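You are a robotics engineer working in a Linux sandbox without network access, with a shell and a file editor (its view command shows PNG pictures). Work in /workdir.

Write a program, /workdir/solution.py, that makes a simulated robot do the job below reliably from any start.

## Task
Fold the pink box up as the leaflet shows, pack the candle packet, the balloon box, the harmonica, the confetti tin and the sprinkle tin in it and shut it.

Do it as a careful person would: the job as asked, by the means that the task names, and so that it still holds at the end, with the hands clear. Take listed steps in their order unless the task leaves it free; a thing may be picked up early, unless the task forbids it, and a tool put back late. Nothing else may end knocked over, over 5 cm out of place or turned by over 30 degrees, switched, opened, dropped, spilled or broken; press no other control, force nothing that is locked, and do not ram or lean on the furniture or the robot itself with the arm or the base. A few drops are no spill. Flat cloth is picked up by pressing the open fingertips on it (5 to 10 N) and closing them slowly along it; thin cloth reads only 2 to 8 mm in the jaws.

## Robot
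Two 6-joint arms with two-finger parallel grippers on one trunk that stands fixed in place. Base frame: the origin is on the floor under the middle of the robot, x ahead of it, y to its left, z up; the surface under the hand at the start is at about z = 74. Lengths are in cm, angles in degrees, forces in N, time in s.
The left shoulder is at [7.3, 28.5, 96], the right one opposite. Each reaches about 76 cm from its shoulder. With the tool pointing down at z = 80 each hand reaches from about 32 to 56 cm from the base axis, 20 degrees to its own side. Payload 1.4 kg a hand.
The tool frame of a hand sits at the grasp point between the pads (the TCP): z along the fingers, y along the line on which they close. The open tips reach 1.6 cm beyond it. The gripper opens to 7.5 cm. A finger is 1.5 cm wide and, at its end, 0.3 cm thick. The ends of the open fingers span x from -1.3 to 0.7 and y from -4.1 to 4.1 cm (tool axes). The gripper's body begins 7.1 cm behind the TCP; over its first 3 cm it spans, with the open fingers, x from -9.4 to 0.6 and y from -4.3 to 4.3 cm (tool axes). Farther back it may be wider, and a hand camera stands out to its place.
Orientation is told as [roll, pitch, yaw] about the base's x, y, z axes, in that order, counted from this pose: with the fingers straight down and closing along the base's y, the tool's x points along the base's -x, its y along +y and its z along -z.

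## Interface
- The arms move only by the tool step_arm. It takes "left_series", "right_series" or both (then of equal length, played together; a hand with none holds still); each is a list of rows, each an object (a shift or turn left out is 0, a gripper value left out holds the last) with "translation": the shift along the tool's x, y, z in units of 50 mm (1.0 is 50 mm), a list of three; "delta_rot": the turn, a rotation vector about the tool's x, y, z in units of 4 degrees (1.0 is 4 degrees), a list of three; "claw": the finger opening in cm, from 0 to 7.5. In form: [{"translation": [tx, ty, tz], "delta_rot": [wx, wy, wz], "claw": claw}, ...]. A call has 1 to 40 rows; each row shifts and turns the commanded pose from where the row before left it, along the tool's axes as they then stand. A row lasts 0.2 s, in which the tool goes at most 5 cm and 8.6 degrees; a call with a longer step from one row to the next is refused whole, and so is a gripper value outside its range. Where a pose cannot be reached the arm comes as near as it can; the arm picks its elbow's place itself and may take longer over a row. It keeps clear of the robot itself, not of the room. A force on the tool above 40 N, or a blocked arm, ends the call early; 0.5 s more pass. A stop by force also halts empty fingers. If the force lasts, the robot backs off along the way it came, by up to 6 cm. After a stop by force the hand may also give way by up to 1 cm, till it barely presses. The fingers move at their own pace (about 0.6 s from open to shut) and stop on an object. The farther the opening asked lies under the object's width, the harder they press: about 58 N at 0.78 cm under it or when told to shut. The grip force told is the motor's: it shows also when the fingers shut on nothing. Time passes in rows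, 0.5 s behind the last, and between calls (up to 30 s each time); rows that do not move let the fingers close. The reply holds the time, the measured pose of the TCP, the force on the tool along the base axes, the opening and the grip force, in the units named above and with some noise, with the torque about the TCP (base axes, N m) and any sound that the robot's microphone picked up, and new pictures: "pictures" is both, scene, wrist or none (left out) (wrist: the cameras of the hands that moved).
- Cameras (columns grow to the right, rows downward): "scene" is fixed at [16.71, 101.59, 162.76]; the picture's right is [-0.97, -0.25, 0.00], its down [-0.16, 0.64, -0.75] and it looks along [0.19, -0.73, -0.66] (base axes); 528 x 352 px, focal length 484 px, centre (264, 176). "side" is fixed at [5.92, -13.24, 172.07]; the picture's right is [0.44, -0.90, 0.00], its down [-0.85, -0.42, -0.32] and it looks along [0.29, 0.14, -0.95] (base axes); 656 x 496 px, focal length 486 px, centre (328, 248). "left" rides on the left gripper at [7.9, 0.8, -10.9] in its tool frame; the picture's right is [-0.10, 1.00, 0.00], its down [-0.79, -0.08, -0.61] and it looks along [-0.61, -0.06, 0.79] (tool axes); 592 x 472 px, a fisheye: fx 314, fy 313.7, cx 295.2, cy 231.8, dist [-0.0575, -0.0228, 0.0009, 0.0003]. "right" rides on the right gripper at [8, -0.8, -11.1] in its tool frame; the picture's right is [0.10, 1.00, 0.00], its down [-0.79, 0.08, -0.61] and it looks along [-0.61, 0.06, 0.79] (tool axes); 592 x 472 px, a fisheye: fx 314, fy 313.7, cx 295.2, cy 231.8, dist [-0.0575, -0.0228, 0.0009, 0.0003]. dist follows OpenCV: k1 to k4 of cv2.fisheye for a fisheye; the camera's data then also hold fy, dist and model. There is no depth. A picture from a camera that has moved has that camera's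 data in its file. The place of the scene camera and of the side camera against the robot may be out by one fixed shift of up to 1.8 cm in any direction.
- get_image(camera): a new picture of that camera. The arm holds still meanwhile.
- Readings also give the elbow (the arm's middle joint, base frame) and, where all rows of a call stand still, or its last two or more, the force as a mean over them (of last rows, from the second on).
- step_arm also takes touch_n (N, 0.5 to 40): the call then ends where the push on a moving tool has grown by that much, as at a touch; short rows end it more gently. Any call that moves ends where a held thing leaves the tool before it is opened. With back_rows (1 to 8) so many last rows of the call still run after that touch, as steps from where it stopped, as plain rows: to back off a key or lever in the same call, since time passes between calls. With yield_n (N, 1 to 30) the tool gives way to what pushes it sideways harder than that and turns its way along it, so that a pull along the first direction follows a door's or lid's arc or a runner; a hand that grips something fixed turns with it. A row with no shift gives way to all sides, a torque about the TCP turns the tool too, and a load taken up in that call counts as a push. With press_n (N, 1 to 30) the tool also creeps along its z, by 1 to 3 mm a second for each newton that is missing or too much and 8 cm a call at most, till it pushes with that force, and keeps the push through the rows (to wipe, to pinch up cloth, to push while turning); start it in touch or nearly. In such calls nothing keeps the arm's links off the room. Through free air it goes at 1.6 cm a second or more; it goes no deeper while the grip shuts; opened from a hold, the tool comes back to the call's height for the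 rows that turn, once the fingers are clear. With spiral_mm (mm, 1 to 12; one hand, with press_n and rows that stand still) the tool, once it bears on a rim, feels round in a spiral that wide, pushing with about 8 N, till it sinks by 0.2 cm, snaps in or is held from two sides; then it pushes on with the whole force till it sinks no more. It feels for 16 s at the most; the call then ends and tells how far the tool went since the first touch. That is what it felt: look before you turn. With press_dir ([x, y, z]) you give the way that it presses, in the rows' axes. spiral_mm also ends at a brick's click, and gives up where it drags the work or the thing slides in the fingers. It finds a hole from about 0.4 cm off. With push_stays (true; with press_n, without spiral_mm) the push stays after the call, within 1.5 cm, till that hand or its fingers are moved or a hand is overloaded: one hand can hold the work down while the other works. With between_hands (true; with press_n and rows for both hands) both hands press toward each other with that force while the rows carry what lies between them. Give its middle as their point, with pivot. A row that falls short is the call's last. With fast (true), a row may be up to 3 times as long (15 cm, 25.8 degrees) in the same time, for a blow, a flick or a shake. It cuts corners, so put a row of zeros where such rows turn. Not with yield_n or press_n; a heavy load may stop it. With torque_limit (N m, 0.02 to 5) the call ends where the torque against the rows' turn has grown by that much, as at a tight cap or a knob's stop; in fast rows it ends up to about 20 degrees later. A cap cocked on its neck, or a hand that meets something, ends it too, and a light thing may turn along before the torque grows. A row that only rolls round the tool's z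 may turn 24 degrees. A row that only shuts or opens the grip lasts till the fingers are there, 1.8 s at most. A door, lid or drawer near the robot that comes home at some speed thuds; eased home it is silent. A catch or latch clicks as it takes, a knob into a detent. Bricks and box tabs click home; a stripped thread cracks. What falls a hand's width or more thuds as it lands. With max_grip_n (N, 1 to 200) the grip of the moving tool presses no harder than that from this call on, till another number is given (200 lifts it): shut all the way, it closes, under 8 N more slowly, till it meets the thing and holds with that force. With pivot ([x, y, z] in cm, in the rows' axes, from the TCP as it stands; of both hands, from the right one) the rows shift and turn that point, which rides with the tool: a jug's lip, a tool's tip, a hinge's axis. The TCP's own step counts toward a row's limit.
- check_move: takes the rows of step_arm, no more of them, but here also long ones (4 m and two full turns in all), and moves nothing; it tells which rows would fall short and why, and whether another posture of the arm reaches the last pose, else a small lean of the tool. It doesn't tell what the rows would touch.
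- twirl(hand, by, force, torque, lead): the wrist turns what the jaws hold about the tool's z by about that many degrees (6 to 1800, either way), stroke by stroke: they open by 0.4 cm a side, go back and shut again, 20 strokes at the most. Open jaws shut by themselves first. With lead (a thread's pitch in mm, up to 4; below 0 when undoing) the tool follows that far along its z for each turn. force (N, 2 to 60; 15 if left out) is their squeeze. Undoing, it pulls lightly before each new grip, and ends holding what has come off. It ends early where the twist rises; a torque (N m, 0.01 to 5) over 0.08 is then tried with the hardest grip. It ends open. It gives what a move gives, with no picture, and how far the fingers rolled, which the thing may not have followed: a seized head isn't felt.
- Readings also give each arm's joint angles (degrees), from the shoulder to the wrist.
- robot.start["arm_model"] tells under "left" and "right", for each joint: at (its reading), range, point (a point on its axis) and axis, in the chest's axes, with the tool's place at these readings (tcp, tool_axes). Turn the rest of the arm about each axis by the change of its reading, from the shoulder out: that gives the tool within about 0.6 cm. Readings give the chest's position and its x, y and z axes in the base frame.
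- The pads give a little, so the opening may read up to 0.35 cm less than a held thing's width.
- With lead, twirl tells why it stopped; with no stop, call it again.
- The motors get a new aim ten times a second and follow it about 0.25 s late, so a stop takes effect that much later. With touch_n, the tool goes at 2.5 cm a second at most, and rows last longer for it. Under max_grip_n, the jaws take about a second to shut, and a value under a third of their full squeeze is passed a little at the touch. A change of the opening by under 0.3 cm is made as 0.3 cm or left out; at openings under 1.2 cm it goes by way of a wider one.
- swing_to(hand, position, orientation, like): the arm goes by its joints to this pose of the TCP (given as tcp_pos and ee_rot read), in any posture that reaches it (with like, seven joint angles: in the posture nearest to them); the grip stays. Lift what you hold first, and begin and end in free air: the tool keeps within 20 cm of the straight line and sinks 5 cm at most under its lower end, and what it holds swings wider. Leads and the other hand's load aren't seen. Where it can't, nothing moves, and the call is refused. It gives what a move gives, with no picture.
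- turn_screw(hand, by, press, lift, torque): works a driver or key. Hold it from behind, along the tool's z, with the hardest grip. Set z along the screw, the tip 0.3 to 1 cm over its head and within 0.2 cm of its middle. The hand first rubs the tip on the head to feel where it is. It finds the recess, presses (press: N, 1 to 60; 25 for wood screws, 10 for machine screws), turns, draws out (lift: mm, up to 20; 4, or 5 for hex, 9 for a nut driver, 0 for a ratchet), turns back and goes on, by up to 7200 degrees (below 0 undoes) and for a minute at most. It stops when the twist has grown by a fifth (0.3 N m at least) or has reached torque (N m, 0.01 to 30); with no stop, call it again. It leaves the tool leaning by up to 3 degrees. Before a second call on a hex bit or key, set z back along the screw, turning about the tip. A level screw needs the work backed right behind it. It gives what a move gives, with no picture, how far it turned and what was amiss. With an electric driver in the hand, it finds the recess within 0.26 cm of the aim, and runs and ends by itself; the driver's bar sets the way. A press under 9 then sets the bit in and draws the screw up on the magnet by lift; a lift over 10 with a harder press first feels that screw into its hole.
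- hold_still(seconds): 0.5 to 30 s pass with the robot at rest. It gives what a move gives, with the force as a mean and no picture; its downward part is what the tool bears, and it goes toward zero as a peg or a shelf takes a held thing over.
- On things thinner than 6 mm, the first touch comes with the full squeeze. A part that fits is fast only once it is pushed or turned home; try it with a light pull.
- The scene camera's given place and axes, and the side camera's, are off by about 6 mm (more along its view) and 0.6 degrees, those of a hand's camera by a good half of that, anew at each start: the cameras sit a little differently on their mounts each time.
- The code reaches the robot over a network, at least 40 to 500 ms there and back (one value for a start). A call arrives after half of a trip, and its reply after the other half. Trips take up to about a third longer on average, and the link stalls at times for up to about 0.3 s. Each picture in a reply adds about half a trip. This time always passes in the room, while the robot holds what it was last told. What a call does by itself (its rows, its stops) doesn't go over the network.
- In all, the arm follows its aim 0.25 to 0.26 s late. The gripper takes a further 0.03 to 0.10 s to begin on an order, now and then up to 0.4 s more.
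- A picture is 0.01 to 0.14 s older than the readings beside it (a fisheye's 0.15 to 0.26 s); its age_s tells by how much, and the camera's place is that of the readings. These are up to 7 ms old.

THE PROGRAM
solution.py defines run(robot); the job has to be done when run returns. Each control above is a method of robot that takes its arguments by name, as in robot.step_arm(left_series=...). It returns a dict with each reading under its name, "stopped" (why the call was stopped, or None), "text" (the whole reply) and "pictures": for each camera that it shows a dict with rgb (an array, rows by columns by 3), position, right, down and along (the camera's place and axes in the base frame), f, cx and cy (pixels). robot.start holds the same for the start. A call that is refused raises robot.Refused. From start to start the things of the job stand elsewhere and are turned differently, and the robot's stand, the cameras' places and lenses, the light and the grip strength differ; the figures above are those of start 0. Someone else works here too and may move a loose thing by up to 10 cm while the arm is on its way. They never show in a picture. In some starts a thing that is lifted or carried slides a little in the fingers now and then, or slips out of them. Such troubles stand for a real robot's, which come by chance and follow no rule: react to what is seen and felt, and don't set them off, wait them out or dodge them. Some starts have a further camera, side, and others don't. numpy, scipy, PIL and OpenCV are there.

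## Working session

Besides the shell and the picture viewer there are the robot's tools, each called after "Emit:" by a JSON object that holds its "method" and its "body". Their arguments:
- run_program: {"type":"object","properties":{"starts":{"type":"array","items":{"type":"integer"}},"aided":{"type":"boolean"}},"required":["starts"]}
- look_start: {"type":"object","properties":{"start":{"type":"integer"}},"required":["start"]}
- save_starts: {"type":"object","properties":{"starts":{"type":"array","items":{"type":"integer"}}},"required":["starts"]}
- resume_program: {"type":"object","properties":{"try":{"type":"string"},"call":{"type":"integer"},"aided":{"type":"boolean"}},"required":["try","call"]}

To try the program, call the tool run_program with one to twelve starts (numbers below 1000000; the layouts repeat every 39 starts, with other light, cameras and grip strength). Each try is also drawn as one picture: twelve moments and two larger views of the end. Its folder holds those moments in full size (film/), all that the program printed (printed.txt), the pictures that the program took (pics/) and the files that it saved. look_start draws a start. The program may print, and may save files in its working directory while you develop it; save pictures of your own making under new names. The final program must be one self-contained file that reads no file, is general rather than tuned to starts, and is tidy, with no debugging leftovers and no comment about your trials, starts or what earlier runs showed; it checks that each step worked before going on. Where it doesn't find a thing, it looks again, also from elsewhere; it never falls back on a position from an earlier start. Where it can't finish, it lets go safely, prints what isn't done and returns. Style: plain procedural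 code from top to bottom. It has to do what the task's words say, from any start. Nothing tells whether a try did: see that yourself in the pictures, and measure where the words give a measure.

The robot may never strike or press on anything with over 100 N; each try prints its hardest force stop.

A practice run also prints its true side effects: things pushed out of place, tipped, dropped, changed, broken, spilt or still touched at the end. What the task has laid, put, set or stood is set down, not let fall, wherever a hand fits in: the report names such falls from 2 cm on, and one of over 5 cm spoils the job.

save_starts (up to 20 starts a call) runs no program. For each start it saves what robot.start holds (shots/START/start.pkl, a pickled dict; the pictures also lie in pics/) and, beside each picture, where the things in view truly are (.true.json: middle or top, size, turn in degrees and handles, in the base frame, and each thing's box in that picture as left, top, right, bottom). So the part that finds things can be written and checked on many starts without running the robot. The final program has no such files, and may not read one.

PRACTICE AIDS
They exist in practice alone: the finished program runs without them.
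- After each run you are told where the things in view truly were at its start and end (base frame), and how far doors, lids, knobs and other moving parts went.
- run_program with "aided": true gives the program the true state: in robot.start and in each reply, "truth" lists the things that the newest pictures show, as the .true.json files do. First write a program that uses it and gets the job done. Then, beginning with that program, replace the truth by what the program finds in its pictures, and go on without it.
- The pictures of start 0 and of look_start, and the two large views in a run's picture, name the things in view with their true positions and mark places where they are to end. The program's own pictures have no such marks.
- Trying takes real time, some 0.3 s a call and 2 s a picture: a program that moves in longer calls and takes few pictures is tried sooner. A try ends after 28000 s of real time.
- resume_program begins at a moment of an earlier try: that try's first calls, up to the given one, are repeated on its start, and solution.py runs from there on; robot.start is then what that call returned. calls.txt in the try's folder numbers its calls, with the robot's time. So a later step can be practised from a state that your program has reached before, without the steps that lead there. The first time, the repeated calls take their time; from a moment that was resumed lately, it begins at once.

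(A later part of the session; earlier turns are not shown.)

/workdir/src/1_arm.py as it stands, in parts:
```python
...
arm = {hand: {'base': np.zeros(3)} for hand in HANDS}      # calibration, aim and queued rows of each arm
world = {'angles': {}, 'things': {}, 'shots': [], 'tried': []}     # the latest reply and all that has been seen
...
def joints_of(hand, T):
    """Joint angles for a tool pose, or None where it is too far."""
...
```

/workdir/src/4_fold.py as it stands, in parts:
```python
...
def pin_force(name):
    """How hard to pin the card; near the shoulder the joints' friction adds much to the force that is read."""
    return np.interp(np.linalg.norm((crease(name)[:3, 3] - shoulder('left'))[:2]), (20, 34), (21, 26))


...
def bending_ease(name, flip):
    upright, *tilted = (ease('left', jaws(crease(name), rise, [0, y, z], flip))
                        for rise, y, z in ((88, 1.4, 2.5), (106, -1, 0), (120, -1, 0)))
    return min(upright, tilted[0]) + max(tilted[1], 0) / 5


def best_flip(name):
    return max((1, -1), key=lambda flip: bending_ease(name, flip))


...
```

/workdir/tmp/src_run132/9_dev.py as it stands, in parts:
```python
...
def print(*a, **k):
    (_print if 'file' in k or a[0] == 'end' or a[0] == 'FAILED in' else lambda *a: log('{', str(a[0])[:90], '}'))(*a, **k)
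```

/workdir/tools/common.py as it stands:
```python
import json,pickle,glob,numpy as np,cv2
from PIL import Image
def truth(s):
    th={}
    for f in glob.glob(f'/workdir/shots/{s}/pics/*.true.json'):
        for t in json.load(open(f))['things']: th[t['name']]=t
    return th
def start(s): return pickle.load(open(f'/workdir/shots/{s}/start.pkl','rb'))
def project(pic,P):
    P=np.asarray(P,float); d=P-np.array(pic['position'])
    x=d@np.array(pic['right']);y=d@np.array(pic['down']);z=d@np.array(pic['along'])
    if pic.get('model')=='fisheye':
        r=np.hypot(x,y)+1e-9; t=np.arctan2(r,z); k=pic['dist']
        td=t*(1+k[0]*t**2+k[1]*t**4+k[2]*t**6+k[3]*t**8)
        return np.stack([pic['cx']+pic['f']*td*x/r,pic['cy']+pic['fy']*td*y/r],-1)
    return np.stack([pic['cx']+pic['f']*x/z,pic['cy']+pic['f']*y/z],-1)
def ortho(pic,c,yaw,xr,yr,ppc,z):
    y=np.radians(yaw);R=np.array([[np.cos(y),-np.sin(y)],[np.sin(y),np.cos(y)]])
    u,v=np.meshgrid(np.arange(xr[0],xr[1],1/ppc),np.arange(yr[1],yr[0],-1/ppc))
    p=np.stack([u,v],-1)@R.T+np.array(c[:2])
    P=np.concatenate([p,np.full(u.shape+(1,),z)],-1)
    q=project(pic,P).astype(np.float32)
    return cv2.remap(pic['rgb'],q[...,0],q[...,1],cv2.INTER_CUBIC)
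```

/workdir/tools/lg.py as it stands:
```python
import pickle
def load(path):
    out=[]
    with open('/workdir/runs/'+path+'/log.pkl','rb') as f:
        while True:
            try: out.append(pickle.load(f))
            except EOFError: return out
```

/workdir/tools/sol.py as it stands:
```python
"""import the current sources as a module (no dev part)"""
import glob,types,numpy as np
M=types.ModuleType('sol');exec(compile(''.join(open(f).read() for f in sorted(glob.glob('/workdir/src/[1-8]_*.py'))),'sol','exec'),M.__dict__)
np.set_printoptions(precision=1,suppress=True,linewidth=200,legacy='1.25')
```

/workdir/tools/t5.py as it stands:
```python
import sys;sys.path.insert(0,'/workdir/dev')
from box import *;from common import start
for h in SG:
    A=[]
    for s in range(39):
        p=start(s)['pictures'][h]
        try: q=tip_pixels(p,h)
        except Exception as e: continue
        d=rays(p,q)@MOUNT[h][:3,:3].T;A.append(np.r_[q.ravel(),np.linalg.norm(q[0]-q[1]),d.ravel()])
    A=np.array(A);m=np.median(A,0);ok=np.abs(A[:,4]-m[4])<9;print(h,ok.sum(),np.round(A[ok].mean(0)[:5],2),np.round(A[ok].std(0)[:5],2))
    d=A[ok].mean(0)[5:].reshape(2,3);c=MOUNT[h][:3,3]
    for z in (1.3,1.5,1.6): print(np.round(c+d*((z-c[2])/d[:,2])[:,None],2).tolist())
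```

```bash
cd /workdir && export OMP_NUM_THREADS=1 OPENBLAS_NUM_THREADS=1; cat dev/str0.py; python tools/w.py 139_start378 386 407 wL,lid left; python tools/w.py 133_start222 390 402 wL,lid left; python - <<'E'
import sys,pickle;sys.path.insert(0,'/workdir/tools')
from sol import *
for f in ('139_start378/403_stroke','133_start222/395_stroke'):
    a,w,n=pickle.load(open(f'/workdir/runs/{f}.ck','rb'));M.arm.update(a);M.world.update(w)
    print(M.best_flip('wingL'),[M.bending_ease('wingL',f) for f in (1,-1)],M.pin_force('wingL'),M.joints_of('left',a['left']['aim']),w['box'][:2,3])
E
```

```text
def stroke(name, flip, peak, LEAD=.25, SPAN=50, PULL=4, MORE=0, SPLIT=False, PRE=.45, SAG=12.5, DEEP=3.):
    """Bends a raised panel further: the inner fingertip pins the card while the outer pad carries the edge round.

    The pad keeps the same spot on the edge all the way, since it would jam in sliding. Returns the angle aimed at.
    """
    K, width, start = crease(name), WIDTH[name], angle(name)
    steep = start > 55 and peak > 115
    over = .9 if steep else width * sin(start)
    lead = LEAD if 18 < start and not steep else 0
    depth = 5.2 if steep else min(6.8 - width * cos(start), 3.5 if width < 3.5 else DEEP)
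    force = pin_force(name) + MORE

    def touch(a):
        c = over - lead * min(1, (a - start) / SPAN)
        _, y, z = polar(width, a) + [0, depth - .3, -.27]
        rise = 90 + atan(z, y) - np.degrees(np.arcsin(min(c / np.hypot(y, z), 1)))
        if a < rise:
            return rise, np.sqrt(max(y * y + z * z - c * c, 0)) - .15
        _, y, z = polar(width - c, a) + [0, depth - .3, 0]
        return 90 + atan(z, y), np.hypot(y, z) - .15

    top = start
    while top < (peak if start > 18 or name == 'hood' else start + min(42, 28 + start)):
        rise, claw = touch(top + 1)
        if rise > 125 or ease('left', jaws(K, rise, [0, -depth, 0], flip, -claw / 2)) < 0:
            break
        top += 1
    wide = min(7.5, width * cos(start) + depth + .7 + steep)
    pin(K, flip, 88, wide, depth, z=1.5, step=2)
    pin(K, flip, 88, wide, depth, step=.5)
    pin(K, flip, 88, wide, depth, force=force, step=.5, rows=6)
    send()
    if steep:
        pin(K, flip, touch(start)[0], wide, depth, force=force)
    else:
        pin(K, flip, 88, depth - PRE + width * cos(start), depth, force=force, pull=3, step=.5, rows=2)
    if SPLIT: tell(name, start)
    for a in np.linspace(start, top, max(3, int((top - start) / 15)) + 1)[1:]:
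        load = np.interp(a, (90, 135), (force, 17)) if peak > 115 else force
        pin(K, flip, *touch(a), depth, force=load, pull=np.interp(a, (100, 160), (PULL, 0)),
            most_sag=15.5 if 'wing' in name else SAG)
        if SPLIT: tell(name, a)
    if top > 150:
        claw = touch(180)[1]
        for rise, z in ((90, .2), (87, .1), (86.5, .05)):
            go('left', jaws(K, rise, [0, -depth, z], flip, -claw / 2), push=[0, 0, -20], point=tip(flip), claw=claw, step=.9, rows=2)
    for a in np.arange(top, 95, -22)[1:]:
        pin(K, flip, *touch(a), depth, force=load)
    pin(K, flip, touch(min(top, 110))[0], 7.5, depth, force=load, rows=4)
    pin(K, flip, 90, 7.5, depth, z=1.5, step=1)
    pin(K, flip, 90, 7.5, depth, z=2.5, step=2)
    send()
    return top



def tell(name, a):
    send(rest=0); t=true_angles(); b=truth().get('pink box'); n=world['now']; B=world['gauge'] @ true_box()
    log(f"\n  a{a:.0f} {t.get(name,0):.0f} @%.1f,%.1f" % tuple(b['centre'][:2]), put(inv(B) @ where('left'), tip(FLIP, -opening('left')/2)), 'F', -np.round(n['left_contact_force']), 'w%.1f g%.0f' % (opening('left'), n['left_grasp_force']), 'lack', lack('left'))

def trial(name, **k):
    global FLIP
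    FLIP = flip = best_flip(name); log('\n', k, 'flip', flip)
    def ready(): return jaws(crease(name), 90, [0, -2.4, 2.5], flip, -3.75)
    try:
        if gap(arm['left']['aim'], ready())[0] > 3.5:
            come('left', ready, 7.5, height=4); send(); look('left', name)
        stroke(name, flip, 110, **k); look('left', name)
    except Trouble as why:
        recover()
386 wL=8 lid=0 @41.8,13.5/0 l-10.5,17.8,2.7 F-1,0,0 w7.5  
387 wL=8 lid=0 @41.8,13.5/0 l-10.6,17.8,2.7 F-2,-1,1 w7.5  
389 wL=8 lid=0 @41.8,13.5/0 l-10.2,17.9,-0.5 F-2,0,-16 w7.1  
390 wL=11 lid=0 @41.8,13.6/0 l-9.5,17.7,2.7 F0,1,0 w7.5  
392 wL=11 lid=0 @41.8,13.6/0 l-10.4,18.0,-0.5 F-1,2,-18 w7.0  
393 wL=12 lid=0 @41.7,13.6/0 l-9.3,17.8,2.7 F0,0,0 w7.5  
395 wL=12 lid=0 @41.7,13.6/0 l-10.5,18.1,-0.5 F0,1,-19 w7.1  
396 wL=12 lid=0 @41.7,13.6/0 l-9.7,17.9,2.8 F-1,1,2 w7.5  
398 wL=12 lid=0 @41.7,13.6/0 l-10.7,18.2,-0.5 F-1,1,-19 w7.0  
399 wL=13 lid=0 @41.6,13.6/0 l-9.5,17.9,2.6 F-1,0,2 w7.5  
401 wL=13 lid=0 @41.6,13.6/0 l-10.5,18.1,-0.5 F-1,0,-19 w7.0  
402 wL=14 lid=0 @41.6,13.7/0 l-9.7,17.9,2.9 F0,0,1 w7.5  
404 wL=14 lid=0 @41.6,13.7/0 l-10.7,18.1,-0.5 F-2,0,-16 w7.1  
405 wL=14 lid=0 @41.5,13.7/1 l-9.4,18.1,2.7 F-1,0,0 w7.5  
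407 wL=14 lid=0 @41.5,13.7/1 l-10.3,18.3,-0.5 F-2,0,-20 w7.0  
390 wL=10 lid=0 @41.9,13.4/0 l-10.7,17.7,2.3 F-1,0,0 w7.5  
391 wL=10 lid=0 @41.9,13.4/0 l-10.7,17.7,2.3 F0,0,1 w7.5  
393 wL=10 lid=0 @41.9,13.4/0 l-10.0,17.7,-0.5 F-4,-1,-20 w7.0  
394 wL=16 lid=0 @41.8,13.5/0 l-9.5,17.6,2.4 F1,0,1 w7.5  
396 wL=16 lid=0 @41.8,13.5/0 l-10.1,17.8,-0.5 F-3,1,-21 w6.9  
397 wL=24 lid=0 @41.8,13.5/0 l-9.7,17.6,2.4 F0,1,1 w7.5  
399 wL=24 lid=0 @41.8,13.5/0 l-10.1,17.8,-0.5 F-4,1,-20 w6.8  
400 wL=42 lid=0 @42.2,13.2/-3 l-10.9,17.4,2.4 F-1,0,1 w7.5  
402 wL=42 lid=0 @42.2,13.2/-3 l-9.9,17.6,-0.5 F-4,1,-20 w6.2  
1 [18.0, 18.0] 22.453511313175433 [-11.8  12.9 140.1  27.1  90.   78.9] [41.7 14.4]
1 [18.0, 18.0] 22.455042962969614 [-11.5  13.5 140.1  26.4  90.   78.3] [41.7 13.7]
```

```bash
cd /workdir && for f in 1_arm 4_fold 5_items 6_main; do diff tmp/src_run132/$f.py src/$f.py | cut -c1-170; done; grep -A1 "^CLEAR_WAY" runs/133_start69/trace.txt | cut -c1-500; cat tmp/t5.py; cat tools/ed.py
```

```text
21c21
< world = {'angles': {}, 'things': {}, 'shots': []}     # the latest reply and all that has been seen
---
> world = {'angles': {}, 'things': {}, 'shots': [], 'tried': []}     # the latest reply and all that has been seen
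202c202
<     x[-4:-2] += np.clip(2 * (z[-4:-2] - 86), 0, 6)
---
>     x[-4:-2] += np.interp(z[-4:-2], (86, 88.5, 89.5), (0, 5, 14))
506,507c506,508
<             go(hand, claw=min(7.5, opening(hand) + 1.5))
<             wait(hand, 2)
---
>             upright = hand != carrying and abs(arm[hand]['aim'][2, 1]) < .35
>             go(hand, claw=7.5 if upright else min(7.5, opening(hand) + 1.5))
>             wait(hand, 4)
82c82
<     depth = 5.2 if steep else min(6.8 - width * cos(start), 3.5 if width < 3.5 else 3.)
---
>     depth = 5.2 if steep else min(6.8 - width * cos(start), 4. if 'side' in name else 3. if name == 'hood' else 3.5)
136c136
< def bend(name, peak, goal, place=None):
---
> def bend(name, peak, goal, place=None, slack=3.):
155c155
<         if place and np.linalg.norm(world['box'][:2, 3] - place) > 3:
---
>         if place and np.linalg.norm(world['box'][:2, 3] - place[:2]) > slack:
6,8c6,8
< THINGS = {'candle packet': ((7., 4., 1.7), (3.6, -1.75)), 'balloon box': ((5., 4.5, 1.8), (-5.6, 1.9)),
<           'harmonica': ((7., 2.5, 1.7), (-4.7, -2.55)), 'confetti tin': ((4.4, 4.4, 1.7), (4.7, 3.)),
<           'sprinkle tin': ((4., 4., 1.8), (-.3, 3.5))}
---
> THINGS = {'candle packet': ((7., 4., 1.7), (3.9, -1.75)), 'balloon box': ((5., 4.5, 1.8), (-5.8, 1.9)),
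>           'harmonica': ((7., 2.5, 1.7), (-5., -2.55)), 'confetti tin': ((4.4, 4.4, 1.7), (4.9, 2.9)),
>           'sprinkle tin': ((4., 4., 1.8), (-.4, 3.6))}
154c154
<         if ease(hand, T) < least or trunk_room(hand, joints_of(hand, T)) < (2.4 if least else 1.3):
---
>         if ease(hand, T) < least or trunk_room(hand, joints_of(hand, T)) < min(2.4, 1.3 + least / 2):
163c163,167
< def plan_move(name, T, targets, hand='right', skews=(0,), least=6, points=None):
---
> def tried_often(pose):
>     return sum(distance < 1.2 and angle_between < 12 for distance, angle_between in (gap(pose, T) for T in world['tried'])) > 2
> 
> 
> def plan_move(name, T, targets, hand='right', skews=(0,), least=6):
165c169
<     points = obstacles(name) if points is None else points
---
>     points = obstacles(name)
168c172
<         if free_at(hand, start, min(7.5, width + (.9 if on_floor(T[:3, 3]) else 2)), points, least):
---
>         if free_at(hand, start, min(7.5, width + (.9 if on_floor(T[:3, 3]) else 2)), points, least) and not tried_often(start):
178,179c182,189
<     """Where a thing belongs in the box, with the headings of the hand that leave the fingers room there."""
<     place = put(world['box'], [*THINGS[name][1], THICK])
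---
>     """Where a thing belongs in the box, clear of those packed before, and the headings of the hand that leave the fingers room."""
>     def crowding(by):
>         rim = footprint(name) + THINGS[name][1] + [by, 0]
>         gaps = [distance_to(thing, inv(world['box']) @ T, rim).min() for thing, T in world['things'].items() if thing != name]
>         return sum(max(0, 1 - room) ** 2 for room in [*gaps, 9.5 - np.abs(rim[:, 0]).max()]) + by ** 2 / 10
> 
>     x, y = THINGS[name][1]
>     place = put(world['box'], [x + min(np.arange(-1.2, 1.3, .1), key=crowding), y, THICK])
183,191c193,206
< def plan_staging(name):
<     """A move that takes a thing to a free spot on the right, from where it can be packed."""
<     spots = [np.array([x, y, TABLE]) for x in np.arange(26, 54, 2.) for y in np.arange(-38, -13, 2.) if room_at(x, y) > 5.5
<              and all(np.hypot(x - T[0, 3], y - T[1, 3]) > 9 for thing, T in world['things'].items() if thing != name)]
<     spots.sort(key=lambda place: abs(np.linalg.norm((place - shoulder('right'))[:2]) - 38) / 2
<                + np.linalg.norm(place - world['things'][name][:3, 3]) / 4)
<     for hand, least in (('right', 6), ('left', 6), ('right', 0), ('left', 0)):
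<         targets = [(place, bearing(hand, place) + more) for more in (0, 25, -25) for place in spots[::2]]
<         plan = plan_move(name, world['things'][name], targets, hand, (0, 12, -12, 22, -22, 32, -32), least)
---
> def plan_staging(name, eases=(6, 1, 0)):
>     """A move that takes a thing to a free spot on the right, from where it can be packed, or at least farther from the trunk."""
>     def free(x, y):
>         others = [T[:2, 3] for thing, T in world['things'].items() if thing != name]
>         return room_at(x, y) > 5.5 and np.hypot(*(card - [x, y]).T).min() > 5 and np.hypot(*(np.array(others) - [x, y]).T).min() > 9
> 
>     start, card = world['things'][name], card_points()[:, :2]
>     spots = [np.array([x, y, TABLE]) for x in np.arange(26, 54, 2.) for y in np.arange(-38, 14, 2.) if free(x, y)]
>     spots.sort(key=lambda place: abs(np.linalg.norm((place - shoulder('right'))[:2]) - 38) / 2 + np.linalg.norm(place - start[:3, 3]) / 4)
>     ranks = [[place for place in spots if place[1] < -13 and place[0] > 33], [place for place in spots if place[1] < -13],
>              [place for place in spots if start[0, 3] + 6 < place[0] < 37]]
>     for least, places, hand in product(eases, ranks, ('right', 'left')):
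>         targets = [(place, bearing(hand, place) + more) for more in (0, 25, -25) for place in places[::2]]
>         plan = plan_move(name, start, targets, hand, (0, 12, -12, 22, -22, 32, -32), least)
205a221,222
>         if before is None:
>             world['tried'].append(start)
255c272
<         name = next((name for name in in_way() if plan_staging(name)), in_way()[0])
---
>         name = next((name for least in (6, 1, 0) for name in in_way() if plan_staging(name, [least])), in_way()[0])
258c275
<     insist('clearing the table', lambda: not in_way(), action, tries=9)
---
>     insist('clearing the table', lambda: not in_way(), action, tries=14)
267c284
<            lambda: move_thing(name, planner), tries=5)
---
>            lambda: move_thing(name, planner), tries=6)
26,29c26,29
<     for goal in (27, 53):
<         if angle(first) > 25 and bending_ease(first, best_flip(first)) < 16:
<             bring(spot(np.clip(world['box'][0, 3], 40, 44), 11, 15), LEFT_SPOT, within=3)
<         bend(first, 110, goal)
---
>     bend(first, 110, 27)
>     if bending_ease(first, best_flip(first)) < 16:
>         bring(spot(np.clip(world['box'][0, 3], 40, 44), 11, 15), LEFT_SPOT, within=3)
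>     bend(first, 110, 53, (*world['box'][:2, 3], yaw_of(world['box'])), slack=6)
CLEAR_WAY 43: move_thing(confetti tin) (con0.1) (con0.4) move_thing(balloon box) (spr0.3 con0.6 bal0.2 har0.2) (can0.5 con0.8 bal0.6) move_thing(sprinkle tin) () scan_table (con0.3 bal0.3) (can0.9 con1.0 spr0.7 har0.7) { clearing the table: there is no way to take the sprinkle tin } recover move_thing(harmonica) (con0.5 har0.3) { clearing the table: row 1 (row 1: the arm would meet the robot's body; short by 1.0 cm and } recover move_thing(harmonica) (con0.5 har0.4) (can0.7 con0.9 har0.8) move_t
FAILED clearing the table ['clear_way', 'insist'] recover 
import sys,glob,pickle,time;sys.path.insert(0,'/workdir/tools')
from sol import *
import common
from multiprocessing import Pool
ck={}
for f in sorted(glob.glob('runs/1[23]?_*/prepare.ck')): ck[int(f.split('start')[1].split('/')[0])%39]=f
def one(s):
    a,w,n=pickle.load(open(ck.get(s,'runs/131_start64/prepare.ck'),'rb'));M.arm.update(a);M.world.update(w);o=[]
    if s not in ck:
        t=common.truth(s);b=t['pink box'];M.world['box']=M.frame(M.rz(b['yaw']),[*b['centre'][:2],74])
        M.world['things']={k:M.frame(M.rz(t[k]['yaw']),[*t[k]['centre'][:2],74]) for k in M.THINGS if k in t}
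    for name,T in M.world['things'].items():
        p=M.plan_staging(name)
        if p is None: o.append((name,T[:2,3],None));continue
        hand,hold,width,end=p;S=T@hold;q=M.joints_of(hand,S)
        if M.trunk_room(hand,q)<2.4 or M.ease(hand,S)<6 or hand=='left': o.append((name,T[:2,3],hand,round(M.trunk_room(hand,q),1),round(M.ease(hand,S),1)))
    return s,s in ck,o
with Pool(2) as P:
    for r in P.map(one,range(39)):
        if r[2] or not r[1]: print(*r)
def sub(f,*pairs):
    f='/workdir/src/'+f if '/' not in f else f
    s=open(f).read()
    for a,b in zip(pairs[::2],pairs[1::2]):
        assert s.count(a)==1,(f,a,s.count(a)); s=s.replace(a,b)
    open(f,'w').write(s)
def cut(f,a,b,new):
    """replace from marker a up to marker b"""
    f='/workdir/src/'+f if '/' not in f else f
    s=open(f).read();i=s.index(a);j=s.index(b,i+1) if b else len(s)
    open(f,'w').write(s[:i]+new+s[j:])
```

```bash
cd /workdir && export OMP_NUM_THREADS=1 OPENBLAS_NUM_THREADS=1 && python - <<'E'
import sys;sys.path.insert(0,'/workdir/tools')
from sol import *
import common
for s in range(39):
    t=common.truth(s);o=[(k[:3],*[round(v,1) for v in t[k]['centre'][:2]],round(t[k]['yaw'])) for k in M.THINGS if k in t and (t[k]['centre'][0]<25.5 or np.hypot(t[k]['centre'][0]-6,t[k]['centre'][1]+30)>58)]
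    if o:print(s,o)
E
grep -h -o "[a-z ]*: row [0-9]* ([^}]*}" runs/1[23]*/trace.txt | cut -c1-90 | sort | uniq -c | sort -rn | head; grep -l "robot's body" runs/1[23]*/trace.txt runs/132*/printed.txt
```

```text
2 [('can', 61.6, -1.3, -105), ('bal', 71.4, -15.9, 56)]
3 [('can', 57.8, 2.0, -92), ('spr', 25.3, 3.3, -106)]
4 [('can', 57.4, -1.9, 70)]
6 [('con', 65.8, 3.2, 10)]
8 [('spr', 68.5, 3.5, -104)]
10 [('bal', 57.7, 7.6, -94)]
11 [('bal', 71.6, -2.9, 73), ('con', 60.4, -6.8, 73)]
13 [('har', 23.1, 3.6, -157), ('con', 54.7, 3.0, 37)]
16 [('bal', 58.6, -3.9, -57)]
18 [('har', 56.9, 13.5, 54), ('con', 56.2, 2.6, -156)]
19 [('con', 24.3, -6.7, 42)]
20 [('con', 23.6, 3.2, -116)]
22 [('har', 24.9, -2.7, 66)]
23 [('can', 20.9, -24.7, 101)]
24 [('spr', 54.5, 4.5, 76)]
25 [('con', 53.5, 7.6, -132)]
26 [('can', 64.2, 5.2, -88)]
28 [('har', 24.4, -20.4, 151), ('con', 22.6, -3.0, 135)]
29 [('har', 25.4, -13.9, -43), ('spr', 58.5, -3.7, 11)]
30 [('har', 21.0, -3.6, 83), ('spr', 18.4, 11.1, -108)]
31 [('bal', 59.4, -1.1, 91), ('spr', 66.9, 2.7, 46)]
33 [('har', 61.9, -12.5, 174), ('con', 63.1, -5.4, -173), ('spr', 72.1, -8.4, 31)]
34 [('bal', 64.6, -15.8, 105), ('spr', 67.6, -2.2, 164)]
37 [('spr', 67.2, -6.8, 113)]
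38 [('con', 64.5, -19.0, -152)]
      3  moving the box: row 20 (row 20: the arm would meet the robot's body; short by 0.8 cm and 
      3  clearing the table: row 3 (row 3: the arm would meet the robot's body; short by 0.8 cm an
      2  locking the front wall: row 12 (row 12: the arm would meet the other arm; short by 0.5 cm
      1  moving the box: row 39 (row 39: the arm would meet the robot's body; short by 0.6 cm and 
      1  locking the front wall: row 5 (row 5: the arm would meet the other arm; short by 1.7 cm a
      1  locking the front wall: row 4 (row 4: the arm would meet the other arm; short by 1.2 cm a
      1  locking the front wall: row 2 (row 2: the arm would meet the other arm; short by 2.5 cm a
      1  locking the front wall: row 2 (row 2: the arm would meet the other arm; short by 0.5 cm a
      1  locking the front wall: row 12 (row 12: the arm would meet the other arm; short by 0.7 cm
      1  locking the front wall: row 12 (row 12: the arm would meet the other arm; short by 0.3 cm
runs/122_start30/trace.txt
runs/130_start59/trace.txt
runs/131_start67/trace.txt
runs/133_start69/trace.txt
runs/139_start108/trace.txt
runs/139_start147/trace.txt
runs/139_start417/trace.txt
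```

```bash
cd /workdir && wc -l src/* && cat src/6_main.py
```

```text
   531 src/1_arm.py
   121 src/2_model.py
   399 src/3_see.py
   692 src/4_fold.py
   284 src/5_items.py
   129 src/6_main.py
   174 src/9_dev.py
  2330 total


# ---------------------------------------------------------------- the job

LEFT_SPOT, MIDDLE_SPOT = 27., 14.


def prepare():
    begin()
    find_blank()
    aside('right')
    survey('left')
    survey('right')
    scan_table(THINGS, 5)
    world['room'] = table_room()
    world['near'], world['far'] = table_edges()


def spot(wish, inward=8., outward=12.):
    """The x nearest to a wish at which the box's middle keeps so far from the table's edge and from the leaflet."""
    return float(max(min(wish, world['far'] - outward), world['near'] + inward))


def raise_sides():
    first = max(('sideL', 'sideR'), key=lambda name: bending_ease(name, best_flip(name)) + 2 * (name == 'sideL'))
    bend(first, 110, 27)
    if bending_ease(first, best_flip(first)) < 16:
        bring(spot(np.clip(world['box'][0, 3], 40, 44), 11, 15), LEFT_SPOT, within=3)
    bend(first, 110, 53, (*world['box'][:2, 3], yaw_of(world['box'])), slack=6)
    if first == 'sideL':
        bend('sideR', 110, 53, (spot(39, 8, 15), LEFT_SPOT))
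    else:
        bend('sideL', 110, 53, (spot(42, 11.5), LEFT_SPOT - 3))


def fold_front_ears():
    for end in 'LR':
        bring(spot(40, 10.5), LEFT_SPOT)
        insist('folding a front ear', lambda: angle('front ear' + end) > 55, lambda: sweep_ear(end))


def crease_hood():
    bend('hood', 114, 45, (spot(40), LEFT_SPOT))


def close_front():
    def action():
        if angle('front') > 12:
            review('left', or_else=[SPRUNG, *FALLEN])
        bring(*place)
        lock_front()

    place = spot(40, 6.5), MIDDLE_SPOT
    bring(*place)
    world['places'].append(world['box'])
    survey('left', VIEWS[1:4])
    survey('right')
    insist('locking the front wall', lambda: world.get('locked'), action)


def crease_lid():
    bend('flap', 104, 53, (spot(40, 7, 13), MIDDLE_SPOT))
    bend('wingR', 160, 87, (spot(39.5, 8, 14), MIDDLE_SPOT))
    bend('wingL', 160, 87, (spot(42, 11.5, 11.5), MIDDLE_SPOT))


def raise_back():
    def ears_in():
        return min(angle('back earL'), angle('back earR')) > 85

    def action():
        if ears_in():
            review('left', 'back')
        bring(spot(40), min(12, 52 - spot(40)), within=1.6)
        aside('left')
        hold_side(-1)
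        for end in 'RRRLLL':
            if angle('back ear' + end) <= 85:
                tuck_ear(end)
        if ears_in() and lid_turn() < 25:
            lift_lid()
        if ears_in():
            stand_lid()
        free_side(-1)

    insist('raising the back wall', lambda: angle('back') > 33, action)


def place_box():
    aside('right')
    bring(spot(40), 2.5, 10)
    aside('left')


def pack_all():
    def all_inside():
        note_things(review('right'), 'right')
        return all(on_floor(T[:3, 3]) for T in world['things'].values())

    def action():
        for name in THINGS:
            pack(name)

    insist('packing the things', all_inside, action)


def shut():
    def action():
        if gap(world['box'], frame(rz(10), [spot(40), 2.5, TABLE]))[0] > 3.5:
            place_box()
        shut_lid()

    insist('shutting the lid', lid_is_shut, action, tries=5)
    for hand in HANDS:
        aside(hand)


STEPS = [prepare, clear_way, raise_sides, fold_front_ears, crease_hood, close_front, crease_lid, raise_back, place_box, pack_all, shut]


def run(the_robot):
    global robot
    robot = the_robot
    try:
        for step in STEPS:
            step()
    except (Trouble, Unfinished) as why:
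        recover()
        print(f'Not done: {why}')
```

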